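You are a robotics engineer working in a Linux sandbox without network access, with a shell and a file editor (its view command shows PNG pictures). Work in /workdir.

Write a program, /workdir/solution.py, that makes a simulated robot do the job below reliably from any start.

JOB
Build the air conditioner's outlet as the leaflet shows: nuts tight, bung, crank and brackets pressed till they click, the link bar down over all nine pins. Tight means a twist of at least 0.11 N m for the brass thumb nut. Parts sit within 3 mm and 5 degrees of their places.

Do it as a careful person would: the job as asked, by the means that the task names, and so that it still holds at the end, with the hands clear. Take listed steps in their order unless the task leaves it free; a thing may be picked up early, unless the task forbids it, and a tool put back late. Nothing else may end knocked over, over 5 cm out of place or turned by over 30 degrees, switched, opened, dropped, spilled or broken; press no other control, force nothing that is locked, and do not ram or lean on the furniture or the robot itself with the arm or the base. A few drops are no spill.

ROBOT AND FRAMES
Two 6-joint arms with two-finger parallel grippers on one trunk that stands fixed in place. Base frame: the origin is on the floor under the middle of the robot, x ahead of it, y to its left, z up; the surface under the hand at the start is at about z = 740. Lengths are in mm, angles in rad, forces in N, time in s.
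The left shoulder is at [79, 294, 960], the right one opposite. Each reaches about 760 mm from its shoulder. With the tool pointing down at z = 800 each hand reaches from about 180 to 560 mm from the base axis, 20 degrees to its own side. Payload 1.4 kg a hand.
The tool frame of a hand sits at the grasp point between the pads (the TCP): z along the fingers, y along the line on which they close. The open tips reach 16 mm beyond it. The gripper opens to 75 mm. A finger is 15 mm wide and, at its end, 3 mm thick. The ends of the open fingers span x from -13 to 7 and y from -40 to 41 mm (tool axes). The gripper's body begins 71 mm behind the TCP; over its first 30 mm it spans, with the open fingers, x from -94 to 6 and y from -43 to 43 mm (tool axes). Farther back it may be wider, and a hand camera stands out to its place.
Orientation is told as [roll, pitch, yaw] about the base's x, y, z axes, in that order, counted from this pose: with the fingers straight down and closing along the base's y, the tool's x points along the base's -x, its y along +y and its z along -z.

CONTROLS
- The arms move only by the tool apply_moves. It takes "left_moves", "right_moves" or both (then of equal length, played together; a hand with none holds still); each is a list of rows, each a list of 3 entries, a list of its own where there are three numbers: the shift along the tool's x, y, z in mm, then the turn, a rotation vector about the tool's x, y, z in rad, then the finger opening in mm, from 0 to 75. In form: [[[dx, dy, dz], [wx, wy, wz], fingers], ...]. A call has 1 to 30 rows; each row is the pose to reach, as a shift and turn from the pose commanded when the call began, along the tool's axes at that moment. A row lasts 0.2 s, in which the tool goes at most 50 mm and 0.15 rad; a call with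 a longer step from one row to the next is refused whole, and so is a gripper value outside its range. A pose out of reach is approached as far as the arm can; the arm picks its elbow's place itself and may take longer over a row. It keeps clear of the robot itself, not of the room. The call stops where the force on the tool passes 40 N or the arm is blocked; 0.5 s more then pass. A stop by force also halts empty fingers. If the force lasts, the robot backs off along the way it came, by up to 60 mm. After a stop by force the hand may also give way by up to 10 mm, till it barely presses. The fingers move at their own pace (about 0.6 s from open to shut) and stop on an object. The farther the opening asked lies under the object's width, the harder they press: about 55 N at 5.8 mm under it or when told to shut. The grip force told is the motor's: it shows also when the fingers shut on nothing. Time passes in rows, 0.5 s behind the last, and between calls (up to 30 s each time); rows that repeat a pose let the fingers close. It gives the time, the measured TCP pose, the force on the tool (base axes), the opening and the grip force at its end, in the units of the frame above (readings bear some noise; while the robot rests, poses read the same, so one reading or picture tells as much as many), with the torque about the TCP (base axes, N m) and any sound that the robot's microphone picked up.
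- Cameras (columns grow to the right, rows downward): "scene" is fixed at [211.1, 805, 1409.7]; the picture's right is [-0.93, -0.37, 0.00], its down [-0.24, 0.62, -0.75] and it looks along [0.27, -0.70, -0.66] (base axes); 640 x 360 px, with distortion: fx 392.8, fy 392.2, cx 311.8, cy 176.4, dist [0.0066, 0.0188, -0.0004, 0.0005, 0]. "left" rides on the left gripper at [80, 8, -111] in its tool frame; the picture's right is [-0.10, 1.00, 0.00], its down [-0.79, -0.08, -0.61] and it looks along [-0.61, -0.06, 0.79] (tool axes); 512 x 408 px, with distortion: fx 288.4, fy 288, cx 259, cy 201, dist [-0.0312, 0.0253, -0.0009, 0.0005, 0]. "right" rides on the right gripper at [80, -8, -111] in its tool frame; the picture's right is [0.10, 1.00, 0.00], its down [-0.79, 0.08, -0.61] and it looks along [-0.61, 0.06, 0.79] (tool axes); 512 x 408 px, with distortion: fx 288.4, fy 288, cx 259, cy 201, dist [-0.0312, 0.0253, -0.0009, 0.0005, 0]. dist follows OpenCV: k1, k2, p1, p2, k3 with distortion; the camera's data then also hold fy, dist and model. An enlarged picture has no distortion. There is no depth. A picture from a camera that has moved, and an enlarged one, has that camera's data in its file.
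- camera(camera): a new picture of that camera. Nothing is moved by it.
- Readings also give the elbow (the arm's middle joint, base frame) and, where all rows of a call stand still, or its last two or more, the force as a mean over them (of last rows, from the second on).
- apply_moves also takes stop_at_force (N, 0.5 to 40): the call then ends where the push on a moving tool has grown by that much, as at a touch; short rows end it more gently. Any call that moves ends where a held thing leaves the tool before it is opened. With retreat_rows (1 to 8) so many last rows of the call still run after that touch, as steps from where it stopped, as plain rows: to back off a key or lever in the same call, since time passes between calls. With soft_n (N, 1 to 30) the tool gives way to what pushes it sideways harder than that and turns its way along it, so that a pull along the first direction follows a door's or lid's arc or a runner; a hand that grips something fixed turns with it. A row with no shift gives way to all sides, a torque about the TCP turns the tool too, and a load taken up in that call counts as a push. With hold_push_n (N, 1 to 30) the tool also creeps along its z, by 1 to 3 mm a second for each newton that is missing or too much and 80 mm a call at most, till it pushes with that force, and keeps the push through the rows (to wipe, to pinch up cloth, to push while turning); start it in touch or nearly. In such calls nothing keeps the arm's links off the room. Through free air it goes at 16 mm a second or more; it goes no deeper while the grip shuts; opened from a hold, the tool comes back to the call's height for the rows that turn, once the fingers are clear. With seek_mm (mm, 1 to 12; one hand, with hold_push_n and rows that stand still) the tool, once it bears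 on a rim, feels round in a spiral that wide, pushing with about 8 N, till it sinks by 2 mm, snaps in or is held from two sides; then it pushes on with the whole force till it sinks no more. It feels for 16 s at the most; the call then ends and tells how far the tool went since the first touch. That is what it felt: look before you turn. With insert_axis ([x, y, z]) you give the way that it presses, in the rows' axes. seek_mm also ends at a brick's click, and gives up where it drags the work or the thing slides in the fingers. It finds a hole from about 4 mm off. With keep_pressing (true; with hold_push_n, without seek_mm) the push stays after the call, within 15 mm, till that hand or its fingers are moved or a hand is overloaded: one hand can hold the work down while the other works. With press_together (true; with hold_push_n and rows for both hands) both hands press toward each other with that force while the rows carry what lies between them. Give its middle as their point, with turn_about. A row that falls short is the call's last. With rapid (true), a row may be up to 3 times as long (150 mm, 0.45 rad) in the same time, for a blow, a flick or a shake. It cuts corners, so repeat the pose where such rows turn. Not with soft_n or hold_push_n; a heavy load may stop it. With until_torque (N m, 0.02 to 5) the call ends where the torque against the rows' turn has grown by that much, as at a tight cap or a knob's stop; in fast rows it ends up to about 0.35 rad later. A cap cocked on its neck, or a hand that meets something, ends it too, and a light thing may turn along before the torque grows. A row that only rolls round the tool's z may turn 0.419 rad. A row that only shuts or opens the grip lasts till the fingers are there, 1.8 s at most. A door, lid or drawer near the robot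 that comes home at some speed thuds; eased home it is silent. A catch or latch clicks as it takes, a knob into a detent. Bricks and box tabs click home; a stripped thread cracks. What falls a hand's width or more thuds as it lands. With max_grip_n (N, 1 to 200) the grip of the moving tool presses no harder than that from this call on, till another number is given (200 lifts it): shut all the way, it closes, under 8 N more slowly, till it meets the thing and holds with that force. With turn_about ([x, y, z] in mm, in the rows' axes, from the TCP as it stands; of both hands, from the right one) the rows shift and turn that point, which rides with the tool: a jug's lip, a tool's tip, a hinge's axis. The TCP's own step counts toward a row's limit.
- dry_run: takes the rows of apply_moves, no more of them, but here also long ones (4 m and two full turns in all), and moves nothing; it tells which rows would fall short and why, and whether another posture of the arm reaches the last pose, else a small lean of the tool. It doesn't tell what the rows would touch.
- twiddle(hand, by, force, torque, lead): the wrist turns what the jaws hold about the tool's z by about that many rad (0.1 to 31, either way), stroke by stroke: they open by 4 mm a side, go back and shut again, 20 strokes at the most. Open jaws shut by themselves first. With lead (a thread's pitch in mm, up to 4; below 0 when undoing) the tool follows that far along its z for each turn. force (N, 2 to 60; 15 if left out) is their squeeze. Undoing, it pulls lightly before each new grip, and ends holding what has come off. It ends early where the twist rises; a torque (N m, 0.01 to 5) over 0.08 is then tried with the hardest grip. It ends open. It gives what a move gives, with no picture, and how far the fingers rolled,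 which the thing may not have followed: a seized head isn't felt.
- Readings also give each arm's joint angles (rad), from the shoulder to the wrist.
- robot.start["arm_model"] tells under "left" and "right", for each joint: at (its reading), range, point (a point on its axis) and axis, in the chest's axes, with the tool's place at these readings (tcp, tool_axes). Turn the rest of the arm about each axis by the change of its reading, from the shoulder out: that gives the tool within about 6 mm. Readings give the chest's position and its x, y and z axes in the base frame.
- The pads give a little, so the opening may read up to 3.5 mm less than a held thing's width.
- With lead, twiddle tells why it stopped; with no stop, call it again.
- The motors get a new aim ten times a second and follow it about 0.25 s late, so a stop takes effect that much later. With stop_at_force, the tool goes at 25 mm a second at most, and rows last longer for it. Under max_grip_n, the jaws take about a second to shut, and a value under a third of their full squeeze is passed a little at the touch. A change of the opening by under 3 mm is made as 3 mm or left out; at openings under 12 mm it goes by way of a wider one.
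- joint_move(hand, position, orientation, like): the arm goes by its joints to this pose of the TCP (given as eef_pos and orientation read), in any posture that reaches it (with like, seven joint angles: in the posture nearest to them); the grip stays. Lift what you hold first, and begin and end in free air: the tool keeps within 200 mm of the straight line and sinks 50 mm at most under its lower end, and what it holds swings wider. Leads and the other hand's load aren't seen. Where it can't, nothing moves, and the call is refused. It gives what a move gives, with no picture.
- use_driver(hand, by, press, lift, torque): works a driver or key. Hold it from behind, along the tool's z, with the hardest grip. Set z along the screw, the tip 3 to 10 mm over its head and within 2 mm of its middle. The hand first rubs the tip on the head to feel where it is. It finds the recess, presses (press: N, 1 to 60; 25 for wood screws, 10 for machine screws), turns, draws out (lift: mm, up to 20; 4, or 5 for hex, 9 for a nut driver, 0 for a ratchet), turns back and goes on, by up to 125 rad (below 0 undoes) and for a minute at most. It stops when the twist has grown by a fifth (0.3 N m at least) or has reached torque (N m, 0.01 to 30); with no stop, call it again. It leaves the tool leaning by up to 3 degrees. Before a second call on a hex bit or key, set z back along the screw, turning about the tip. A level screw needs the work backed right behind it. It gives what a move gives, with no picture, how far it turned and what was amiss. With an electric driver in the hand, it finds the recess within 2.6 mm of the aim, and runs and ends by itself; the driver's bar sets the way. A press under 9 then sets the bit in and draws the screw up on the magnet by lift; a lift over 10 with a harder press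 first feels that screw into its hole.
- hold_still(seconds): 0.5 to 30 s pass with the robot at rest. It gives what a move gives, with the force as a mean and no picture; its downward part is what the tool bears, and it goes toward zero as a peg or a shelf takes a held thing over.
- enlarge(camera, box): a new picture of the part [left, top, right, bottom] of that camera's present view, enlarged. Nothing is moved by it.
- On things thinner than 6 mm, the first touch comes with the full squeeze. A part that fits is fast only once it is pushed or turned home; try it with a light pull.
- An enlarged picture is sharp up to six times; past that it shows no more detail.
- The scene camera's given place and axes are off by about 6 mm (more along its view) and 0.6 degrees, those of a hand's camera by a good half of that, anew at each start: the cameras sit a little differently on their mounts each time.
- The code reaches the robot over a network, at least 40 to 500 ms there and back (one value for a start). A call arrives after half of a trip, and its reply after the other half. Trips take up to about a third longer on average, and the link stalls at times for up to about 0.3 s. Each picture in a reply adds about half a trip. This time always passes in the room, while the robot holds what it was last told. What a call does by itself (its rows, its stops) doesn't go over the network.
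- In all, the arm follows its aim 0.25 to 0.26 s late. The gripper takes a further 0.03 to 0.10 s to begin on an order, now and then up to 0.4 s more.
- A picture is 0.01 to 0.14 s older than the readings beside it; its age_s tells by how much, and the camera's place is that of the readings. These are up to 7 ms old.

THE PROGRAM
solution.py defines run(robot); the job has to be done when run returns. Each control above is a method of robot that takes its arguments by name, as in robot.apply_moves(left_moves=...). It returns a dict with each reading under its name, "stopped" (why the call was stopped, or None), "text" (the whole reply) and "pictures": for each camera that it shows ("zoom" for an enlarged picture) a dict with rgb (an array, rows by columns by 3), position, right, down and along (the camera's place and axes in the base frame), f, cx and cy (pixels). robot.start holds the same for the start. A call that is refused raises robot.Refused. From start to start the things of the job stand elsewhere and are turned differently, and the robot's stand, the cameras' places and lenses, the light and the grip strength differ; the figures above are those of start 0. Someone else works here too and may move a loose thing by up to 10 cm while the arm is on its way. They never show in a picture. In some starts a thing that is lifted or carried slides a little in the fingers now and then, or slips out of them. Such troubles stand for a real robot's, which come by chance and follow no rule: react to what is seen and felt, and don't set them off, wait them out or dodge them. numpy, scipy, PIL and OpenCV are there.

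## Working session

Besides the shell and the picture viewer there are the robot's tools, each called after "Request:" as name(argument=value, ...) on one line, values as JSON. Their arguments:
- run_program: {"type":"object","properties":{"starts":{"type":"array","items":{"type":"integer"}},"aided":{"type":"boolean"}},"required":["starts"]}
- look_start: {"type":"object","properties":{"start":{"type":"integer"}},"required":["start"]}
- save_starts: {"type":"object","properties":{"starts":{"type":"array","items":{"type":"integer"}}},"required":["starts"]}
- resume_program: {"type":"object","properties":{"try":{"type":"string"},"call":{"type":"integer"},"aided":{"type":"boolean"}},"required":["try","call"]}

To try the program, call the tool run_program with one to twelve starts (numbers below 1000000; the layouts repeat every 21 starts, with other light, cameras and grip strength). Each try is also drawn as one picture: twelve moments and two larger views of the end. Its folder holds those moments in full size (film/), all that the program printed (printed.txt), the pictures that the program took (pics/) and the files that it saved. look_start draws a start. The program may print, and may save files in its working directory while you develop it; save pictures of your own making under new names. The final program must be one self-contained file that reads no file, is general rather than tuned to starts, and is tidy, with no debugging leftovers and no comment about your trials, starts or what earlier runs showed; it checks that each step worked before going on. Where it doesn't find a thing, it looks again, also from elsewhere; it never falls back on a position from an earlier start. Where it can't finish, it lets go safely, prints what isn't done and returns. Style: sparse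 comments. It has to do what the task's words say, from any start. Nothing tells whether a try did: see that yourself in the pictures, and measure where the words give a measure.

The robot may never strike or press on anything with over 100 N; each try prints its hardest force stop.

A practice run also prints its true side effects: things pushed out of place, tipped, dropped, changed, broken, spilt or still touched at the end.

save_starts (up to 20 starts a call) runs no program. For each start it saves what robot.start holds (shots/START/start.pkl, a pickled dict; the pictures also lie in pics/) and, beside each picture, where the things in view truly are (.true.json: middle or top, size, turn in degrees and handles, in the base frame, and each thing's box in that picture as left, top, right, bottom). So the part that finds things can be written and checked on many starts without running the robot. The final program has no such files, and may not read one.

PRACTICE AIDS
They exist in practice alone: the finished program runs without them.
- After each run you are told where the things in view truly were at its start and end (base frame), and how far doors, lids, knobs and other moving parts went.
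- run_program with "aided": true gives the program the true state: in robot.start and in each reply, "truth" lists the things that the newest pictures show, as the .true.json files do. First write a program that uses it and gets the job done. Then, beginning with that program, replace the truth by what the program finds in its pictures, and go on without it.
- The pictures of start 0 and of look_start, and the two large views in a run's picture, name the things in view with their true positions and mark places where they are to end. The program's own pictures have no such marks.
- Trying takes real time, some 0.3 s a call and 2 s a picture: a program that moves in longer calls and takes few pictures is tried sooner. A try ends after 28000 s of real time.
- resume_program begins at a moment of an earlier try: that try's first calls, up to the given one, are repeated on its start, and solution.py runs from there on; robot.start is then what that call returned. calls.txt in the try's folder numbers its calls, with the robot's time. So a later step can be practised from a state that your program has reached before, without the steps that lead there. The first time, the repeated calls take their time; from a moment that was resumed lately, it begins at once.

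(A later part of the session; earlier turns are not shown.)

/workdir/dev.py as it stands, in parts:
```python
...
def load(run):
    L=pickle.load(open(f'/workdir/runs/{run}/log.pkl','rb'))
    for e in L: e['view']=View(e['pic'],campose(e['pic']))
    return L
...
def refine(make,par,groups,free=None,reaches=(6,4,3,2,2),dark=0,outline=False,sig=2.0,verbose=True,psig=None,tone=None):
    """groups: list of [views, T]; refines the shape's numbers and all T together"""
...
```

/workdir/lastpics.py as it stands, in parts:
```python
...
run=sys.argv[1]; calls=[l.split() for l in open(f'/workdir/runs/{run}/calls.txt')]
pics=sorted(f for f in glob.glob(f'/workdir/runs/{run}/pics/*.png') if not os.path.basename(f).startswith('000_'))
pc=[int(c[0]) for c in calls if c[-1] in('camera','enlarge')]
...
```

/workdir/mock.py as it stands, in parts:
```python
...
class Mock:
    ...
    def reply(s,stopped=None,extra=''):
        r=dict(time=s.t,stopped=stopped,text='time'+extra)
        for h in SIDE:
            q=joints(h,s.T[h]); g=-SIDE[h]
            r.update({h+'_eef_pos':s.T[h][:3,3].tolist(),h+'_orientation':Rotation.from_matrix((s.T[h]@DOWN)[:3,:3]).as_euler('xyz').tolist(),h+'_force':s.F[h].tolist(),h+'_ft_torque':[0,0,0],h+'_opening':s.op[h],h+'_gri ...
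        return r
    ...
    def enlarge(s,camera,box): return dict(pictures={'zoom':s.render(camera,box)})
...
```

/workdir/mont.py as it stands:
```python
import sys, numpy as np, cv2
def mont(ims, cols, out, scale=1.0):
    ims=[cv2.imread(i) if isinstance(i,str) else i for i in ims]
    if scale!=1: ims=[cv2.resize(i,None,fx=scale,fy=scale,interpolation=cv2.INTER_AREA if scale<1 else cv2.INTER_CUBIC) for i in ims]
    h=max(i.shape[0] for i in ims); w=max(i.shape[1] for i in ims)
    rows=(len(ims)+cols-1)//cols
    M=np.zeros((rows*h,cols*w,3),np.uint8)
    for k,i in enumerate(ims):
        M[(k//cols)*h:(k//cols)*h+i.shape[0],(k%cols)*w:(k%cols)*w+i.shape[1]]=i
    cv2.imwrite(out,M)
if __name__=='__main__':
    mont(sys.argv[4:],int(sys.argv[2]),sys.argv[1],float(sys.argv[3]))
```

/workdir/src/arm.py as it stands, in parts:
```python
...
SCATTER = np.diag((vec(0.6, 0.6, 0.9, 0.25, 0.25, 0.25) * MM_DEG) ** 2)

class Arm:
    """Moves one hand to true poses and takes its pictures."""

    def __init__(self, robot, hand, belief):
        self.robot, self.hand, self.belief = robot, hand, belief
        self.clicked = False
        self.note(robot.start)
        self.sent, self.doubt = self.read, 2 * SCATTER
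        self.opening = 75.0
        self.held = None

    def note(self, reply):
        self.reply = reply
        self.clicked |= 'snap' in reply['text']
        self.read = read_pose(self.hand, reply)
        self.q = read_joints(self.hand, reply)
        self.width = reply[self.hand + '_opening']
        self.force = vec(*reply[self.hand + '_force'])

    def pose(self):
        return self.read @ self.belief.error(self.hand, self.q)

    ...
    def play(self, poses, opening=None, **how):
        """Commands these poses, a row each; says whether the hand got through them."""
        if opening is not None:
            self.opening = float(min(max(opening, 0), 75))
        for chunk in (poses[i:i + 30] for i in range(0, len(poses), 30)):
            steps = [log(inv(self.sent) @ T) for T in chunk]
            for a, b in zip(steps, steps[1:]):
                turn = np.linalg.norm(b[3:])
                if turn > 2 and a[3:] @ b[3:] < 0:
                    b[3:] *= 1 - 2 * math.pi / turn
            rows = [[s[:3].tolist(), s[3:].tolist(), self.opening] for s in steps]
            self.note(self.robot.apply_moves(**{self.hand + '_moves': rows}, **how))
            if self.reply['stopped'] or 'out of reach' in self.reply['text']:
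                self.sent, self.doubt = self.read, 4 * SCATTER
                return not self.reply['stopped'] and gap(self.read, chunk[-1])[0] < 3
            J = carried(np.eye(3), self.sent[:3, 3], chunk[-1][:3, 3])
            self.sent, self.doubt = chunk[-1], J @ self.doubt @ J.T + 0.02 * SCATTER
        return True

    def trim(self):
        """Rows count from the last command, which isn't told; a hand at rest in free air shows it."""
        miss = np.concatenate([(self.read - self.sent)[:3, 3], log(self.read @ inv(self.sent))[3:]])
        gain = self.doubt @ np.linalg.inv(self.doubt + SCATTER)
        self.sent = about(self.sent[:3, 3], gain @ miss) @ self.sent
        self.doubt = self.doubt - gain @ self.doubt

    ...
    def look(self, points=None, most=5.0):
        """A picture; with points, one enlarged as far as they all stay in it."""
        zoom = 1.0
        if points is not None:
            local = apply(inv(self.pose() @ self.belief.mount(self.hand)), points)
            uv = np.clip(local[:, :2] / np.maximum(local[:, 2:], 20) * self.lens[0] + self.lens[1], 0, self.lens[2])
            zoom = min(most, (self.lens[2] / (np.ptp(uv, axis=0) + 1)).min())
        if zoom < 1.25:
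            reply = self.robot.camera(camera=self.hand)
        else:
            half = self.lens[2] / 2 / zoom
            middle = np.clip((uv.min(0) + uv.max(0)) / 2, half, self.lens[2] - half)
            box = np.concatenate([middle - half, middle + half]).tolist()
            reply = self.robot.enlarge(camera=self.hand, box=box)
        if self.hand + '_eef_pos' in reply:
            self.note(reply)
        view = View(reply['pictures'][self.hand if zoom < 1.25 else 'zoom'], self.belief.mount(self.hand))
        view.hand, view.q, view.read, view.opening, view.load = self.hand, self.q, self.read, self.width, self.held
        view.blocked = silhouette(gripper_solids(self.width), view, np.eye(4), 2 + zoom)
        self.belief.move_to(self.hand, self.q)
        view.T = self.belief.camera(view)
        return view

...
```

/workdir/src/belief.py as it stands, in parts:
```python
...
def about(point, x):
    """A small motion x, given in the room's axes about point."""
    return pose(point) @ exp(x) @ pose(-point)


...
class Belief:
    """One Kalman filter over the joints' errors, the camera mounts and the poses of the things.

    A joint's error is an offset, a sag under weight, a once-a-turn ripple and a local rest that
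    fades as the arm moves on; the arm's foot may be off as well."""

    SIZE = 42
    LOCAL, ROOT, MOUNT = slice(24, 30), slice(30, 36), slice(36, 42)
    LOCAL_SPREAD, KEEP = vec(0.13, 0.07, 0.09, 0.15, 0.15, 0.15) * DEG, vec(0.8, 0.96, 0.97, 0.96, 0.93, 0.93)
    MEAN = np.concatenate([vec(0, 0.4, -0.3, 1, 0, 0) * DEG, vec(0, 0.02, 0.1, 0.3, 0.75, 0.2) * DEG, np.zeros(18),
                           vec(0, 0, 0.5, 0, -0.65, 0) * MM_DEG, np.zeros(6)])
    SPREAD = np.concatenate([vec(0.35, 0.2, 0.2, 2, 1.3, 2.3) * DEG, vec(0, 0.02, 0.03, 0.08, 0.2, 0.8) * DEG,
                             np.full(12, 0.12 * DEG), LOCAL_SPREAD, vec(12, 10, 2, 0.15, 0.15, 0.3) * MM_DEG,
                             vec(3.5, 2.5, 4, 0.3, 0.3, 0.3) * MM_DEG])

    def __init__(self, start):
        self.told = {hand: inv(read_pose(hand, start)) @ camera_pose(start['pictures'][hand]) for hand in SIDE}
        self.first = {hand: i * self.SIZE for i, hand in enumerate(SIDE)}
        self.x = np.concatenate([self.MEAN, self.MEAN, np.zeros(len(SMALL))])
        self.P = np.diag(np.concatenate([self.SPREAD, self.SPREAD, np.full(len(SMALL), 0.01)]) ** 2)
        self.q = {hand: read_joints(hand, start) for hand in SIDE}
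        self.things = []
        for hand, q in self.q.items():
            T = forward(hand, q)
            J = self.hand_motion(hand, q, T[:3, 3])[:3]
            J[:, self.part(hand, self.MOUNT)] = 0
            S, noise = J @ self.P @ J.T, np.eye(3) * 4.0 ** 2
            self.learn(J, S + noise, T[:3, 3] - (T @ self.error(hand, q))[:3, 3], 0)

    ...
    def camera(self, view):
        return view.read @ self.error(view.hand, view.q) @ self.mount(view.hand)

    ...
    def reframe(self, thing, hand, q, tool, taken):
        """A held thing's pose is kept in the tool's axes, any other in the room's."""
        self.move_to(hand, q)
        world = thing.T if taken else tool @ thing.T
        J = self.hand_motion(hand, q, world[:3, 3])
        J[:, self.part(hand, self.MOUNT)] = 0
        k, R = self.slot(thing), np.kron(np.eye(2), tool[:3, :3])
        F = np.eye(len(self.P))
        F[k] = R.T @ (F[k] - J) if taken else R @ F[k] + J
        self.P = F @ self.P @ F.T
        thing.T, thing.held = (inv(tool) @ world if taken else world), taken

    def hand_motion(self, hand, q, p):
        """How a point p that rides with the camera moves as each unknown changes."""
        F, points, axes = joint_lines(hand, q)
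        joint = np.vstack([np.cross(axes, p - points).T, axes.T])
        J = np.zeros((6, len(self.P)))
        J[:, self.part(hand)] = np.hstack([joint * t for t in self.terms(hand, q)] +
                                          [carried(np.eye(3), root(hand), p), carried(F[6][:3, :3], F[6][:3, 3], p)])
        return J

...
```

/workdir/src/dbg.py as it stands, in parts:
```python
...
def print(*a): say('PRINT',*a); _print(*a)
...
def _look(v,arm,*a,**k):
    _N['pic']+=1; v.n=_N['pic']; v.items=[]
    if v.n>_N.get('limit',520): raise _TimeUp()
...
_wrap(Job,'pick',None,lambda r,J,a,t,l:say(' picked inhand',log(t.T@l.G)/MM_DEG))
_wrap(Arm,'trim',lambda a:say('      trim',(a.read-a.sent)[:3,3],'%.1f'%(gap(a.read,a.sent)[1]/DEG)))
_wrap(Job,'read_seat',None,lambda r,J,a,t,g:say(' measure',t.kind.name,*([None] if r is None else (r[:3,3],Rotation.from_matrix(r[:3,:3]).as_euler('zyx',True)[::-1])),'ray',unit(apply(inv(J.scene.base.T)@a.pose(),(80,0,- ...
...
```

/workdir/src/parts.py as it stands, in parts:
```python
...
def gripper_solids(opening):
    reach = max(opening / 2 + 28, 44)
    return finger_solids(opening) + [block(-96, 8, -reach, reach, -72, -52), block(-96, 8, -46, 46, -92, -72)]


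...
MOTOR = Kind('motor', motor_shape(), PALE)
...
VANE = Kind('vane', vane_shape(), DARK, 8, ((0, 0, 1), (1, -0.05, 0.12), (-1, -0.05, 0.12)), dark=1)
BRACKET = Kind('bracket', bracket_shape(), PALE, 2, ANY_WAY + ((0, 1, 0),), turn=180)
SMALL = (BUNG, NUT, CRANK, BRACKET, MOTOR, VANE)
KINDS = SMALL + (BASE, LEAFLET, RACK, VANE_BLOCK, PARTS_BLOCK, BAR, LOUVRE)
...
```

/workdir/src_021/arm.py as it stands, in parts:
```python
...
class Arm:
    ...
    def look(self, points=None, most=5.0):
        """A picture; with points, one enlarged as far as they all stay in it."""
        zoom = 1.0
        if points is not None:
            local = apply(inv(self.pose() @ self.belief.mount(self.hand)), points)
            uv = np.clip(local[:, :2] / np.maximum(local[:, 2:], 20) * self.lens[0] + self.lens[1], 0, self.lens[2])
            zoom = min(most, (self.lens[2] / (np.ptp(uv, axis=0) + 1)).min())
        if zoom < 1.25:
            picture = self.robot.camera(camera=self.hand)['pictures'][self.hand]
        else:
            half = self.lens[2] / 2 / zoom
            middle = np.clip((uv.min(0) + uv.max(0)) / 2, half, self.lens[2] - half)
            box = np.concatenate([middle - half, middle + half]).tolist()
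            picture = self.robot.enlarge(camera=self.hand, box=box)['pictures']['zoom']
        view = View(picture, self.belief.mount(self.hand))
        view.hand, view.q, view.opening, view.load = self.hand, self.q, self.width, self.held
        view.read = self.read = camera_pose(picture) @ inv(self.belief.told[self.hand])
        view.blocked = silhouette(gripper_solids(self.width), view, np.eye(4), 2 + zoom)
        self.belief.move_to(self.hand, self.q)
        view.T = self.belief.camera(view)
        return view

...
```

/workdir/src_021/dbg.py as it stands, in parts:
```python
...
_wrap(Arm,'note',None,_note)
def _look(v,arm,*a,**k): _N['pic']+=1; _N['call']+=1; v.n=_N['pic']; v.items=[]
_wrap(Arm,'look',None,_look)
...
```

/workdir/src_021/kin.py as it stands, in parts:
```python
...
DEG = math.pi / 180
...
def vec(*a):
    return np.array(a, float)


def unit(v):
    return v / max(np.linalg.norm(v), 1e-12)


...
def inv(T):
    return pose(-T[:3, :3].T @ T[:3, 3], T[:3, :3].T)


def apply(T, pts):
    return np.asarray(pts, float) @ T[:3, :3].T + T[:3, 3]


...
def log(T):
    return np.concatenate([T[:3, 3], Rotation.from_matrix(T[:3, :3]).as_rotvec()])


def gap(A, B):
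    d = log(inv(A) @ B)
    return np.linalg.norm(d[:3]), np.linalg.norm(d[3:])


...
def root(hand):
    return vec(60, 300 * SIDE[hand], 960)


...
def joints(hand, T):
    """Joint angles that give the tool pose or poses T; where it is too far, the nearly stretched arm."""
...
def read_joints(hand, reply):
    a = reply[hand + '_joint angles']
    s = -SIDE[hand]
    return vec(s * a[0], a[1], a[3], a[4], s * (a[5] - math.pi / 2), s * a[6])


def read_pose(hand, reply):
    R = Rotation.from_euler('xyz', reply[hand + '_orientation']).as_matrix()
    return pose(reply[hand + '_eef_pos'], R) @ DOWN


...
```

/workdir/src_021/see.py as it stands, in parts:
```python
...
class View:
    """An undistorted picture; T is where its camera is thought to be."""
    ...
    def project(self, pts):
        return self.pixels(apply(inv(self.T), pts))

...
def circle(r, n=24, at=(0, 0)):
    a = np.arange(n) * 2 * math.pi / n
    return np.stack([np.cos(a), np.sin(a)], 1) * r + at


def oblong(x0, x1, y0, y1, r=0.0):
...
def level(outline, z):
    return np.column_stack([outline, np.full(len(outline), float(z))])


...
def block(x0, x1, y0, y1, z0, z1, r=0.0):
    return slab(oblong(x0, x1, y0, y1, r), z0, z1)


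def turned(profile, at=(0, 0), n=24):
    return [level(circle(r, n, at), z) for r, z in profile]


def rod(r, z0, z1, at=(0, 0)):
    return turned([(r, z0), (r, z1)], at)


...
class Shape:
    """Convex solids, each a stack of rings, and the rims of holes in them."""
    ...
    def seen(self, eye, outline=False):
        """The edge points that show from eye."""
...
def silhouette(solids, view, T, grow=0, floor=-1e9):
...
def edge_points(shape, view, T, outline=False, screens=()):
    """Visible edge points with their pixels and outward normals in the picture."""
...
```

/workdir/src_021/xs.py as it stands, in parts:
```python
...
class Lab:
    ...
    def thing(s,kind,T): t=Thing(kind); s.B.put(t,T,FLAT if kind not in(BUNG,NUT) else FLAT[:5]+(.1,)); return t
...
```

```bash
cd /workdir && awk '/FIT louvre/{f=1} f' runs/022_start4/out.txt | head -26 | cut -c6-190; awk '/FIT louvre/{f=1} f' runs/022_start16/out.txt | sed -n 2,16p | cut -c6-150
```

```text
c128 FIT louvre [  0.  -39.   27.5] cpu51
c130       trim [ 1.   0.7 -0.8] 0.4
c131       trim [ 0.3 -0.5  1. ] 0.3
c131     v95 see base 0.81/303 s5 [-2.5 -1.4  0.5 -0.1 -0.   0.1] 
c131     v95 see parts block 0.82/64 s3 [-0.2  3.   0.7 -0.2  0.1  0.1] 
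c131     v95 see louvre 0.99/102 s1 [ 1.   0.1 -1.1 -0.1  0.1  0.2] 
c131  carry louvre left w42.0 cost10.4 from [411.1  14.1 768.9] y93 t50 to [586.2  27.5 777. ] y91 t50 base
c132       trim [-1.  -0.3 -0.5] 0.3
c132     v96 see louvre 1.00/66 s1 [ 0.8  0.3 -0.6  0.2 -0.1  0.1] 
c133       trim [0.3 0.5 0.4] 0.2
c133     v97 see louvre 0.91/78 s2 [ 0.6  1.4 -0.  -0.  -0.   0. ] 
c134     v98 see louvre 0.73/78 s3 [-0.2 -0.3 -0.  -0.2  0.5 -0. ] 
c137     v99 held louvre 0.85/75 s1 [ 0.4  0.3 -0.4  0.5 -0.1 -0.8] 
c137  picked inhand [ 0.2  0.4 -0.2  1.2  0.1 -1. ]
c137  place w 41.0 57.3
c138       trim [-0.2  1.3 -0.4] 0.8
c138     v100 see base 0.97/108 s6 [ 0.8 -1.2 -2.4  0.1  0.1 -0.2] 
c138     v101 see base 0.97/108 s0 [-0.  -0.1 -0.1 -0.  -0.   0. ] 
c138     v101 held louvre 0.86/75 s0 [ 0.1  0.1 -0.1 -0.1  0.  -0. ] 
c139     ! l F [ 0.5 -0.7  0.5] M [0.07, -0.05, -0.01] z803.4 w 41.0 left hand out of reach, approached as far as the arm can: row 3 (row 3: the arm can't take that pose from this postu
c139     v102 held louvre 0.86/75 s0 [ 0.1  0.1 -0.1 -0.   0.  -0. ] 
c139     v103 held louvre 0.84/75 s0 [ 0.1  0.1 -0.  -0.   0.  -0. ] 
c139  place w 41.0 56.7
c141       trim [-0.6  1.8 -1. ] 0.4
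c141     v104 held louvre 0.85/75 s4 [ 0.5 -0.1 -0.3 -0.   0.3 -0.1] 
c142       trim [-0.7 -0.5 -1.2] 0.3
c126       trim [ 0.4  0.5 -0.8] 0.2
c127       trim [-0.6 -0.5  0.1] 0.1
c127     v80 see base 0.98/154 s2 [-1.4 -1.5 -0.3 -0.1  0.1 -0. ] 
c127     v80 see louvre 0.99/106 s0 [ 0.6  0.4 -0.4 -0.  -0.   0.2] 
c127  carry louvre left w42.0 cost2.5 from [389.5  68.9 769.2] y90 t2 to [477.3  69.2 776.6] y91 t0 base
c128       trim [0.4 0.3 0.4] 0.1
c128     v81 see louvre 1.00/88 s7 [-1.3  1.   1.3 -0.2  0.4 -0.4] 
c129       trim [ 0.   0.5 -0.4] 0.3
c129     v82 see louvre 1.00/87 s0 [ 0.3  0.1  0.2 -0.  -0.   0.1] 
c130     v83 see louvre 1.00/87 s1 [ 0.4  0.1 -0.1 -0.  -0.1  0.1] 
c133     ! l F [ 2.4 -1.5 -0.7] M [0.0, -0.01, 0.04] z808.2 w 3.6 stopped in row 5 (left hand): the held thing left the tool; the commanded pose 
c133     v84 held louvre 0.43/69 s7 [ 0.1  0.4  0.1 -0.2 -2.5  3.2] BAD
c133     v84 held louvre 1.00/69 s34 [-0.2  3.3  2.5 -2.7 -2.4  0.5] 
c135 PRINT again: the arm was stopped
c137       trim [-1.1  0.2  0.2] 0.4
```

```bash
cd /workdir && python mont.py v/a.jpg 3 0.8 runs/022_start16/v083.jpg runs/022_start16/v084.jpg runs/022_start16/v085.jpg; grep -h "out of reach" runs/022_start4/out.txt | head -1 | cut -c60-500; grep -B9 -m1 "nut has left" runs/022_start13/out.txt | cut -c6-170; grep -B4 -m1 "motor does not lie" runs/022_start9/out.txt | cut -c6-170; grep -B5 -m1 "bung is not where" runs/022_start18/out.txt | cut -c6-170
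```

```text
 z803.4 w 41.0 left hand out of reach, approached as far as the arm can: row 3 (row 3: the arm can't take that pose from this posture; short by 5.0 mm and 0.035 rad)
c48     v49 held nut 0.76/54 s13 [-0.2 -0.1 -1.3  0.4 -0.5  0.2] 
c49     v50 see base 0.39/172 s8 [-1.7 -2.9  0.3 -0.1  0.  -1. ] BAD
c49     v50 see base 0.59/171 s6 [ -8.8 -12.3   0.9   0.    0.   -0.9] BAD
c51       trim [-1.6  2.5 -4.4] 1.9
c51     v51 see base 0.99/231 s0 [-0.2 -0.1 -0.6 -0.1  0.   0. ] 
c51     v52 held nut 0.58/66 s10 [-0.1 -0.  -1.1  0.1 -0.3  0.4] BAD
c51     v52 held nut 0.54/65 s2 [ 1.3  0.  -2.4 -0.2  5.9  0.8] BAD
c52     ! r F [ 1.1 -0.2 -0.5] M [0.06, -0.02, -0.02] z974.8 w 33.5 heard: thud, thud
c53     ! r F [-1.1 -1.  -1.9] M [0.04, -0.02, 0.0] z999.7 w 33.5 right hand out of reach, approached as far as the arm can: row 5 (row 5: joint 4 at its end (1 is a
c53 PRINT again: the nut has left the fingers
c27   examine motor True [ 676.5 -162.6  738.2] y-125 t2 w1.35
c27  carry motor right w28.1 cost5.7 from [ 671.8 -168.2  759.4] y-136 t40 to [520.1 -51.2 764.7] y-100 t40 base
c28       trim [ 0.  -0.4  0.8] 0.2
c28     v31 see motor 0.54/185 s2 [-1.3 -0.3 -0.5 -1.3 -0.1 -0.3] BAD
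c28 PRINT again: the motor does not lie as it did
c25 FIT bung [-20.   42.    6.2] cpu35
c26       trim [-0.2 -0.3  0.7] 0.2
c27       trim [-0.9  1.3  0.5] 0.4
c27   forget bung [214.   78.2 739.9] y-0 t0
c27   forget bung [214.   78.2 739.9] y-0 t0
c27 PRINT again: the bung is not where it seemed to be
```

View /workdir/v/a.jpg

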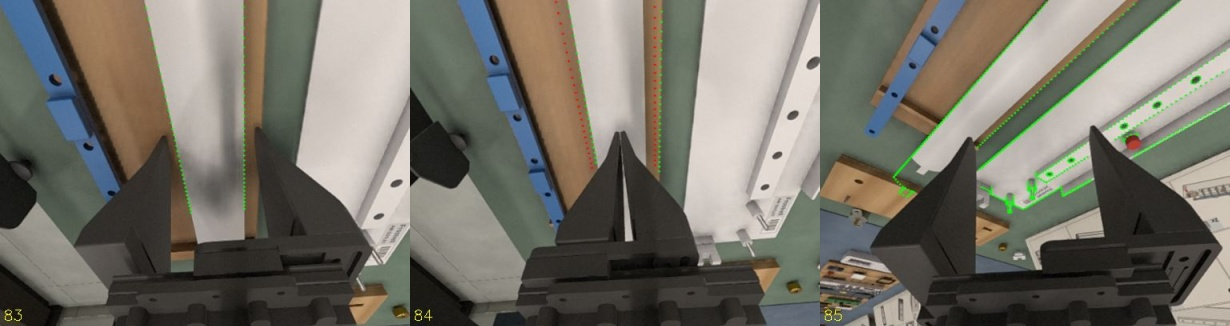

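```bash
cd /workdir
cat t_plan.py; cat t_why.py | head -30; (python t_plan.py > v/tplan.txt 2>&1 &)
```

```text
from off import *
def scene(s):
    B=Belief(startof(runof(s))); S=Scene(B); K={k.name:k for k in KINDS}
    for n,T in pickle.load(open(f'v/scene{s}.pkl','rb')):
        if n in K: t=Thing(K[n],T); S.things.append(t); B.put(t,T,(1,)*6)
        else: setattr(S,n,T)
    for t in S.things:
        if t.kind in SMALL and abs(t.T[2,2])>.98: t.T=shift(*t.T[:3,3])@rot_z(heading(t.T))@(np.eye(4) if t.T[2,2]>0 else rot_x(math.pi))
        if t.kind in SMALL:
            r=min(t.kind.rests,key=lambda r:np.linalg.norm(r[2,:3]-upright(t.kind,t.T)[2,:3])); t.T=upright(t.kind,t.T); d=t.T@inv(r); t.T=pose(d[:3,3])@rot_z(heading(d))@r
            low=apply(t.T,t.kind.shape.corners)[:,2].min(); fl=min((f for f,_ in S.floors(t.middle())),key=lambda f:abs(f-low)); t.T=raised(t.T,fl-low)
        if t.kind in(BAR,LOUVRE): t.T=shift(*t.T[:2,3],758)@rot_z(heading(t.T))
    S.base=S.all(BASE)[0]; return S
def tilt(T): return math.acos(min(1,-T[2,2]))/DEG
def one(s):
    S=scene(s); P=Planner(S); P.grips=GR; out=[]; t0=time.time()
    for kind,seats,entry in STEPS:
        for i,seat in enumerate(seats):
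            goal=Site(seat,S.base,entry,0); L=S.loose(kind)
            if not L: out.append(kind.name+' NONE'); continue
            c=[P.leg(t,goal,detours=False) for t in L] if len(L)>1 else [None]
            t=min(zip(L,c),key=lambda tc:(tc[1].cost if tc[1] else 99+gap(tc[0].T,P.world(goal))[0]))[0]; txt=kind.name[:3]+':'
            for n in range(5):
                leg=P.leg(t,goal,seats[i+1:])
                if leg is None:
                    rel=P.relief(t); txt+='FAIL(%s%s@%s)'%('pick'*int(P.prices(rel,kind,upright(kind,t.T))[0].min()==np.inf),'place'*int(P.prices(rel,kind,P.world(goal))[0].min()==np.inf),t.T[:3,3].round()); break
                A=t.T@leg.G; t.T=P.world(leg.site)@leg.onto; txt+='%s%.0f/%.0f%s '%(leg.hand[0],tilt(A),tilt(t.T@leg.G),'p' if kind is VANE and leg.width>4 or kind is BAR and leg.width>20 else '')
                if leg.site is goal: break
            t.seat=seat; out.append(txt.strip().replace(' ',','))
    return f'{s} {time.time()-t0:.0f}s '+' '.join(out)
t0=time.time(); GR={k:Grips(k) for k in HOLDS}
if __name__=='__main__':
    print(time.time()-t0,len(CLOUD),{k.name:len(g.G) for k,g in GR.items()})
    from multiprocessing import Pool
    cv2.setNumThreads(1)
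    for r in Pool(2).imap(one,[int(a) for a in sys.argv[1:]] or range(20)): print(r,flush=True)
from t_plan import *
def why(P,rel,kind,T):
    g=P.grips[kind]
    for hand in SIDE:
        pr=[(i,S) for S in likenesses(kind) for i in g.free(T@S)]
        Ts=np.array([T@S@g.G[i] for i,S in pr]); w=np.array([g.width[i] for i,S in pr]); e=P.reach(hand,Ts); ok=e>.045
        print(' ',kind.name,hand,'free',len(pr),'reach',ok.sum(),'best ease %.2f'%e.max(),end=' ')
        if ok.any():
            r=np.minimum(rel.room(Ts[ok],w[ok]+6),rel.room(Ts[ok],w[ok])); print('room',(r>0).sum(),end='')
            for k in np.argsort(-r)[:2]:
                A=Ts[ok][k]
                for sp in (0,6):
                    p=apply(A,CLOUD+np.outer(CLOUD_SIDE,(0,(w[ok][k]+sp)/2,0))); d=p[:,2]-rel.maps[(CLOUD_GRADE,)+rel.cells(p)]; j=d.argmin()
                    if d[j]<=r[k]+1e-3: print(' | tilt %.0f w%.0f r %.1f cloud'%(tilt(A),w[ok][k],r[k]),CLOUD[j].round(),'at',p[j].round(),end=''); break
        print()
def near(S,p): return min(S.things,key=lambda t:np.linalg.norm(t.middle()[:2]-p))
def seatall(S,upto):
    for kind,seats,entry in STEPS:
        if kind is upto: return Site(seats[0],S.base,entry,0)
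        for seat in seats:
            if S.loose(kind): S.loose(kind)[0].seat=seat
if __name__=='__main__':
  for a in sys.argv[1:]:
    s,*r=a.split(','); S=scene(int(s)); P=Planner(S); P.grips=GR; print(a)
    if len(r)==2: t=near(S,np.array(r,float)); why(P,P.relief(t),t.kind,upright(t.kind,t.T))
    else:
        k=[k for k in KINDS if k.name.startswith(r[0])][0]; g=seatall(S,k); t=S.loose(k)[0]; rel=P.relief(t); why(P,rel,k,t.T); why(P,rel,k,P.world(g))
```

```bash
cd /workdir && python - <<'P'
import cv2,numpy as np,glob,os
pics=sorted((f for f in glob.glob('runs/022_start8/pics/*.png') if not os.path.basename(f).startswith('000_')),key=lambda f:int(os.path.basename(f).split('_')[0]))
ims=[]
for n in (36,78):
    a=cv2.imread(pics[n-1]); a=(255*(a/255.)**.6).astype(np.uint8); b=cv2.imread('runs/022_start8/v%03d.jpg'%n); print(a.shape)
    ims+=[cv2.resize(x[60:330,130:390],None,fx=1.5,fy=1.5,interpolation=cv2.INTER_CUBIC) for x in (a,b)]
cv2.imwrite('v/a.jpg',np.hstack(ims))
P
awk '/TRIAL/{n++} n==12' runs/022_start8/out.txt | grep "misfit\|placed\|measure" | head -14 | cut -c6-120
```

```text
(410, 512, 3)
(410, 512, 3)
c79    misfit [ 1.8 -0.2] [-0.2  1.7] F [array([-0.8,  1.3,  0.3])]
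c80    misfit [1.7 7.9] [-0.2  1.6] F [array([-0.4,  1.6,  4.8])]
c81    misfit [1.5 8. ] [0.1 1.4] F [array([-5.2,  1.8,  9.1])]
c83    misfit [ 1.2 -0.1] [0.1 1.2] F [array([-0.6,  0.4,  0.5])]
c84    misfit [0.9 8. ] [-0.2  0.8] F [array([ 0.3, -0.4,  4.7])]
c85    misfit [0.7 7.9] [-0.   0.7] F [array([-2.2,  1. ,  6.7])]
c87    misfit [ 1.5 -0.6] [ 1.5 -0.1] F [array([-1.8,  2.7,  0.4])]
c88    misfit [0.4 7.9] [ 0.2 -0.3] F [array([ 2.6, -1. ,  4.2])]
c89    misfit [0.6 7.9] [ 0.4 -0.4] F [array([-3.7,  3.1,  6.8])]
c91    misfit [0.5 0.4] [-0.1 -0.5] F [array([ 0.1, -0.7,  0.9])]
c92    misfit [0.2 7.8] [-0.1  0.2] F [array([-0.8, -0.2,  4.2])]
c93    misfit [0.3 7.9] [0.2 0.1] F [array([0.1, 0. , 9.3])]
c95    misfit [0.7 0.4] [ 0.6 -0.4] F [array([-2.7,  1. , -0.4])]
c96    misfit [1.  7.8] [ 0.9 -0.2] F [array([ 0.2, -0.5,  4.6])]
```

View /workdir/v/a.jpg

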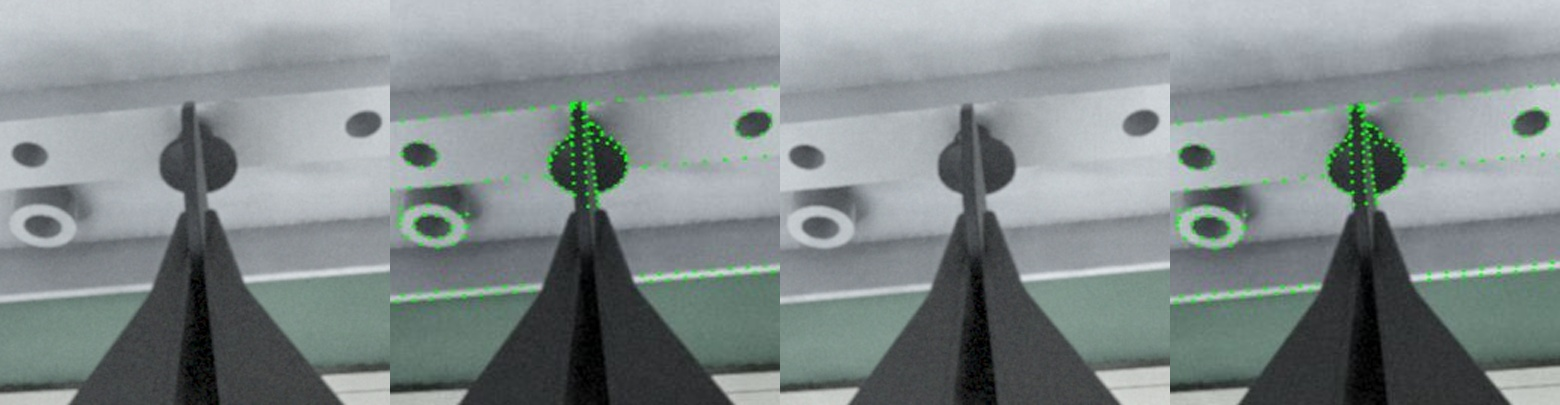

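```bash
cd /workdir && awk '/TRIAL/{n++} n==12' runs/022_start8/out.txt | grep "misfit\|placed\|measure\|carry\|picked" | sed -n '15,44p' | cut -c6-130 | sed 's/\[array(//'; cat v/tplan.txt | cut -c1-420
```

```text
c97    misfit [2.3 4.9] [ 2.3 -0.4] F [-1.3, -0.1,  2.8])]
c98  placed F [0.5 0.3 0.6]
c100  measure vane [-65.1  13.3   4.9] [-0.2  0.   0.1] ray [-0. -6.  8.] base [468.1  28.5] -87.4
c100    misfit [ 0.3 -0.1] [-0.1  0.3] F []
c102  carry vane left w2.3 cost3.1 from [526.6 468.6 786.4] y110 t10 to [461.7 133.3 790.9] y-177 t10 base
c109  picked inhand [ 0.8 -0.  -1.   0.  -0.3 -0.1]
c112    misfit [0.1 0. ] [-0. -0.] F [-2.7,  0. ,  1. ])]
c113    misfit [0.8 6.4] [0.8 0.1] F [-0.8,  0. ,  1.2])]
c114  placed F [-1.2 -0.5  1.5]
c116  measure vane [-105.3   13.5    4.8] [-0.3  0.  -0.2] ray [-0.  -5.2  8.5] base [468.9  29.5] -87.2
c116    misfit [ 0.6 -0.1] [-0.3  0.5] F []
c118  carry vane left w2.3 cost3.1 from [334.1 477.8 786.4] y102 t10 to [460.3 174.2 790.8] y-177 t10 base
c125  picked inhand [ 0.6 -0.1 -0.7  0.1 -0.2 -0.2]
c128    misfit [1.2 1. ] [ 0.7 -0.9] F [-2.6,  0.9,  0. ])]
c129    misfit [1.3 7. ] [ 1.1 -0.7] F [-2.4,  1.6,  1.4])]
c130  placed F [-1.   0.   0.6]
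c132  measure vane [-144.7   13.1    4.8] [-0.5  0.1 -0.2] ray [ 0.  -5.3  8.5] base [468.5  29.7] -87.3
c132    misfit [ 0.3 -0.1] [0.3 0.1] F []
c134  carry vane left w2.3 cost3.1 from [256.8 468.7 786.4] y136 t10 to [458.1 214.4 790.8] y-177 t10 base
c141  picked inhand [ 0.3 -0.  -0.3  0.  -0.6 -0.1]
c144    misfit [0.2 0.3] [ 0.1 -0.1] F [-2.4, -0.4,  0.3])]
c145    misfit [0.7 6.2] [0.6 0.3] F [-2.1,  0.2,  2. ])]
c146  placed F [ 2.4 -0.7  0.7]
c148  measure vane [-185.4   12.8    4.7] [-0.5  0.1 -0. ] ray [-0.  -5.3  8.5] base [468.8  30.4] -87.1
c148    misfit [ 0.5 -0.2] [-0.4 -0.2] F []
2.5643885135650635 1156 {'bung': 120, 'nut': 120, 'motor': 2892, 'crank': 4216, 'bracket': 2980, 'vane': 1066, 'link bar': 492, 'louvre': 2055}
```

```bash
cd /workdir && python - <<'P'
def sub(f,a,b,n=1):
    s=open(f).read(); assert s.count(a)>=1,(f,a); open(f,'w').write(s.replace(a,b) if n==0 else s.replace(a,b,n))
A='src/arm.py'
sub(A,"""

class Arm:
    \"\"\"Moves one hand to true poses and takes its pictures.\"\"\"
""","""PLAY, NEAR_ENOUGH = 0.0025, 0.0007


class Arm:
    \"\"\"Moves one hand to true poses and takes its pictures.

    The first joint has play: read and sent tell where its link stands, and its motor is led by that much.\"\"\"
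""")
sub(A,"""        self.clicked = False
        self.note(robot.start)
        self.sent, self.doubt = self.read, 2 * SCATTER
""","""        self.clicked, self.link = False, read_joints(hand, robot.start)[0]
        self.note(robot.start)
        self.sent, self.lead, self.doubt = self.read, self.ahead, 2 * SCATTER
""")
sub(A,"""        self.read = read_pose(self.hand, reply)
        self.q = read_joints(self.hand, reply)
""","""        read, self.q = read_pose(self.hand, reply), read_joints(self.hand, reply)
        motor = joints(self.hand, read)[0]
        self.q[0] = self.link = np.clip(self.link, motor - PLAY, motor + PLAY)
        self.ahead = motor - self.link
        self.read = self.spun(read, -self.ahead)
""")
sub(A,"""    def pose(self):
""","""    def spun(self, T, angle):
        return about(root(self.hand), vec(0, 0, 0, 0, 0, angle)) @ T

    def pose(self):
""")
sub(A,"""            steps = [log(inv(self.sent) @ T) for T in chunk]
""","""            origin, steps, link = self.spun(self.sent, self.lead), [], self.link
            self.lead = 0.0
            for T, turn in zip(chunk, joints(self.hand, np.array(chunk))[:, 0]):
                if abs(turn - link) > NEAR_ENOUGH:
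                    if (turn - link) * self.lead < 0:
                        self.link = link
                    self.lead, link = math.copysign(PLAY, turn - link), turn
                steps.append(log(inv(origin) @ self.spun(T, self.lead)))
""")
sub(A,"""                self.sent, self.doubt = self.read, 4 * SCATTER
""","""                self.sent, self.lead, self.doubt = self.read, self.ahead, 4 * SCATTER
""")
sub(A,"""        miss = np.concatenate([(self.read - self.sent)[:3, 3], log(self.read @ inv(self.sent))[3:]])
""","""        read = self.spun(self.read, self.ahead - self.lead)
        miss = np.concatenate([(read - self.sent)[:3, 3], log(read @ inv(self.sent))[3:]])
        if miss @ np.linalg.solve(self.doubt + SCATTER, miss) > 50:
            self.doubt = self.doubt + np.outer(miss, miss)
""")
sub(A,"""        if self.hand + '_eef_pos' in reply:
            self.note(reply)
""","")
sub(A,"""            reply = self.robot.camera(camera=self.hand)
""","""            picture = self.robot.camera(camera=self.hand)['pictures'][self.hand]
""")
sub(A,"""            reply = self.robot.enlarge(camera=self.hand, box=box)
""","""            picture = self.robot.enlarge(camera=self.hand, box=box)['pictures']['zoom']
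""")
sub(A,"View(reply['pictures'][self.hand if zoom < 1.25 else 'zoom'], self","View(picture, self")
B='src/belief.py'
sub(B,"vec(0.13, 0.07, 0.09, 0.15, 0.15, 0.15) * DEG, vec(0.8, 0.96,","vec(0.08, 0.07, 0.09, 0.15, 0.15, 0.15) * DEG, vec(0.88, 0.96,")
sub(B,"""        thing.T, thing.held = (inv(tool) @ world if taken else world), taken
""","""        thing.T, thing.held = (inv(tool) @ world if taken else world), taken
        self.rescale(thing.kind)

    def rescale(self, kind):
        \"\"\"How large a small part seems depends on how it is lit and what lies behind it.\"\"\"
        if kind in SMALL:
            k = 2 * self.SIZE + SMALL.index(kind)
            self.x[k] = self.P[k] = self.P[:, k] = 0
            self.P[k, k] = (0.015 if kind is VANE else 0.01) ** 2
""")
sub(B,"""np.full(len(SMALL), 0.01)]) ** 2)""","""np.full(len(SMALL), 0.01)]) ** 2)""")
sub('src/dbg.py',"_N['pic']+=1; v.n","_N['pic']+=1; _N['call']+=1; v.n")
sub('src/dbg.py',"(a.read-a.sent)[:3,3],'%.1f'%(gap(a.read,a.sent)[1]/DEG)","(a.spun(a.read,a.ahead-a.lead)-a.sent)[:3,3],'%.1f'%(gap(a.read,a.sent)[1]/DEG)")
P
grep -c "" v/tplan.txt; python - <<'P'
import re
for l in open('/workdir/v/tplan.txt').read().split('\n')[1:]:
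    w=re.findall(r'\S*FAIL\([^)]*\)|\S+ NONE',l); 
    if l: print(l.split()[:2],len(re.findall(r'[lr]\d+/\d+',l)),' '.join(x.replace(',','') for x in w))
P
```

```text
5
['0', '46s'] 20 cra:FAIL(@[437.-322.746.])
['1', '22s'] 20 
['2', '50s'] 15 bun:FAIL(place@[371.-389.740.]) cra:FAIL(@[462.-424.747.]) lin:FAIL(place@[447.32.758.]) bra:FAIL(pick@[773.-267.746.]) bra:FAIL(@[531.-408.746.]) lou:FAIL(place@[519.20.758.])
['3', '24s'] 21 bra:FAIL(pick@[764.-384.746.])
```

```bash
cd /workdir && cat > refit.py <<'P'
from dev import *
import re
def pics(run): return sorted((f for f in glob.glob(f'/workdir/runs/{run}/pics/*.png') if not os.path.basename(f).startswith('000_')),key=lambda f:int(os.path.basename(f).split('_')[0]))
KN={k.name:k for k in KINDS}
def views(kind,runs,least=.6,most=60,held=None,zoom=500,per=3):
    out=[]
    for run in runs:
        F=[f for f in pickle.load(open(f'/workdir/runs/{run}/fits.pkl','rb')) if f['kind']==kind and f['score']>least and f['amount']>25 and held in(None,f['held'])]
        P=pics(run); seen=[]
        for f in F:
            ray=unit(inv(f['C'])[:3,3])
            if any(ray@r>.985 and h==f['held'] for r,h in seen): continue
            p=json.load(open(P[f['n']-1][:-3]+'json'))
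            if p['f']<zoom: continue
            seen.append((ray,f['held'])); p['rgb']=cv2.imread(P[f['n']-1])[:,:,::-1]; v=View(p,f['mount'])
            v.blocked=silhouette(gripper_solids(f['opening']),v,np.eye(4),2+p['f']/288); v.T=np.eye(4)
            for n,T in f['screens']:
                if n in KN and apply(T,KN[n].middle)[2]<apply(f['C'],KN[kind].middle)[2] and KN[n] in SMALL: v.blocked|=silhouette(KN[n].shape.solids,v,T,2)
            v.name=run[4:]+' %d'%f['n']; out.append([[v],f['C']])
    return out[:most]
def crops(G,shape,r,n=8,size=300,cols=4,mid=None,plain=False,f='v/a.jpg'):
    ims=[]
    for (v,),T in G[:n]:
        m=apply(T,shape.corners.mean(0) if mid is None else mid); uv=v.project(m); h=r*v.f[0]/m[2]; k=size/(2*h)
        M=np.array([[k,0,size/2-k*uv[0]],[0,k,size/2-k*uv[1]]]); im=cv2.warpAffine(v.raw[:,:,::-1],M,(size,size),flags=cv2.INTER_CUBIC); im=(255*(im/255.)**.75).astype(np.uint8)
        if not plain:
            for p in edge_points(shape,v,T)[1]: cv2.circle(im,tuple(np.round((p*k+M[:,2])*8).astype(int)),5,(0,0,255),-1,cv2.LINE_AA,3)
        cv2.putText(im,v.name,(2,12),0,.4,(0,255,255),1); ims.append(im)
    ims+=[ims[0]*0]*(-len(ims)%cols); cv2.imwrite(f,np.vstack([np.hstack(ims[i:i+cols]) for i in range(0,len(ims),cols)]),[cv2.IMWRITE_JPEG_QUALITY,88])
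R22=[os.path.basename(r) for r in sorted(glob.glob('/workdir/runs/022_*'))]
P
python - <<'P'
from refit import *
G=views('bracket',R22); print(len(G))
crops(G[1::3],BRACKET.shape,27,n=6,size=420,cols=3,mid=(0,0,17))
P
```

```text
48
```

View /workdir/v/a.jpg

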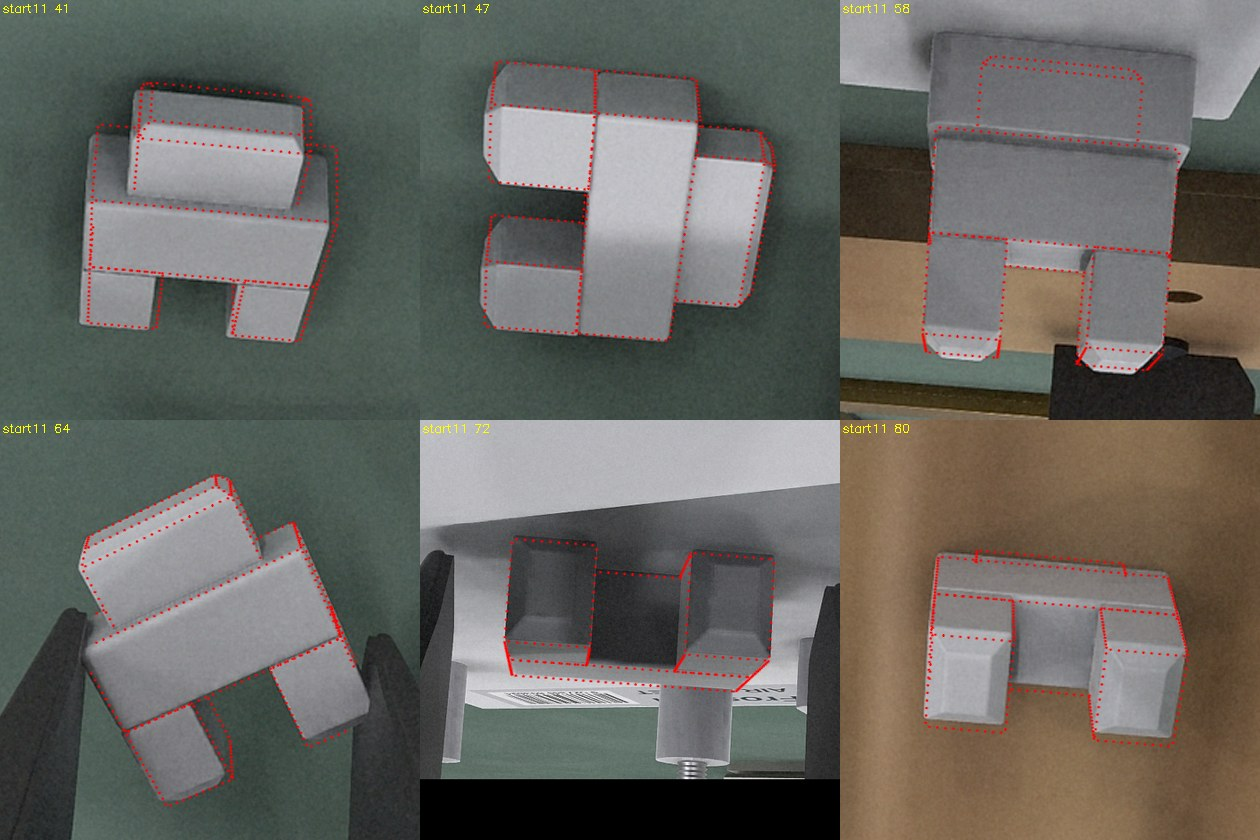

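```bash
cd /workdir && python - <<'P'
from refit import *
def bra(tx=4,ty=10,cx=1.2,cz=1.6,z0=10.3,z1=22.8,w=5.95,s=5.4,c=1.9,cz2=1.9,h=35,W=15):
    tenon=[level(oblong(-tx+cx,tx-cx,-ty+cx,ty-cx),0),level(oblong(-tx,tx,-ty,ty),cz),level(oblong(-tx,tx,-ty,ty),z0)]
    pr=[block(-w,w,a,b,z1,h-cz2)+[level(oblong(-w+c,w-c,a+c,b-c),h)] for a,b in((s,W),(-W,-s))]
    return Shape([tenon,block(-w,w,-W,W,z0,z1)]+pr,step=1)
G=views('bracket',R22,.66)
par=dict(tx=4,ty=10,cx=1.2,cz=1.6,z0=10.3,z1=22.8,w=5.95,s=5.4,c=1.9,cz2=1.9,h=35)
print(len(G)); par=refine(bra,par,G,reaches=(8,6,4,3,2,2))
def bung(r0=3.6,z0=1,r1=4.6,z1=6.9,R=8.5,z2=17,r3=7.5,h=18): return Shape([turned([(r0,0),(r1,z0),(r1,z1)]),turned([(R,z1),(R,z2),(r3,h)])],step=1)
GB=views('bung',R22,.6); print(len(GB)); pb=refine(bung,dict(r0=3.6,z0=1,r1=4.6,z1=6.9,z2=17,r3=7.5,h=18),GB,reaches=(8,6,4,3,2,2))
def nut(r0=6.2,z0=4.6,z1=13.2,r1=9.1,h=14,rh=2.8,R=9.95): return Shape([rod(r0,0,z0),turned([(R,z0),(R,z1),(r1,h)])],[level(circle(rh,16),h)],step=1)
GN=views('brass thumb nut',R22) or views('nut',R22,.6); print(len(GN)); pn=refine(nut,dict(r0=6.2,z0=4.6,z1=13.2,r1=9.1,rh=2.8,R=9.95),GN,reaches=(6,4,3,2,2))
GM=views('motor',R22,.5)
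crops(GB[::3],bung(**pb),15,4,f='v/b1.jpg'); crops(GN[::3],nut(**pn),15,4,f='v/b2.jpg'); crops(GM,MOTOR.shape,40,3,400,3,f='v/b3.jpg')
cv2.imwrite('v/a.jpg',np.vstack([cv2.imread('v/b%d.jpg'%i) for i in(1,2,3)]))
P
```

```text
47
med res 0.30 tx=3.99(0.01) ty=10.02(0.01) cx=1.37(0.01) cz=1.28(0.01) z0=10.26(0.01) z1=22.22(0.02) w=5.91(0.00) s=5.40(0.00) c=2.13(0.01) cz2=2.08(0.01) h=35.09(0.02)
18
med res 0.15 r0=3.91(0.05) z0=1.10(0.05) r1=4.95(0.02) z1=7.51(0.03) z2=17.58(0.04) r3=7.51(0.01) h=18.62(0.04)
18
med res 0.27 r0=6.29(0.08) z0=4.73(0.04) z1=13.04(0.02) r1=9.18(0.04) rh=2.80(0.02) R=9.92(0.04)
```

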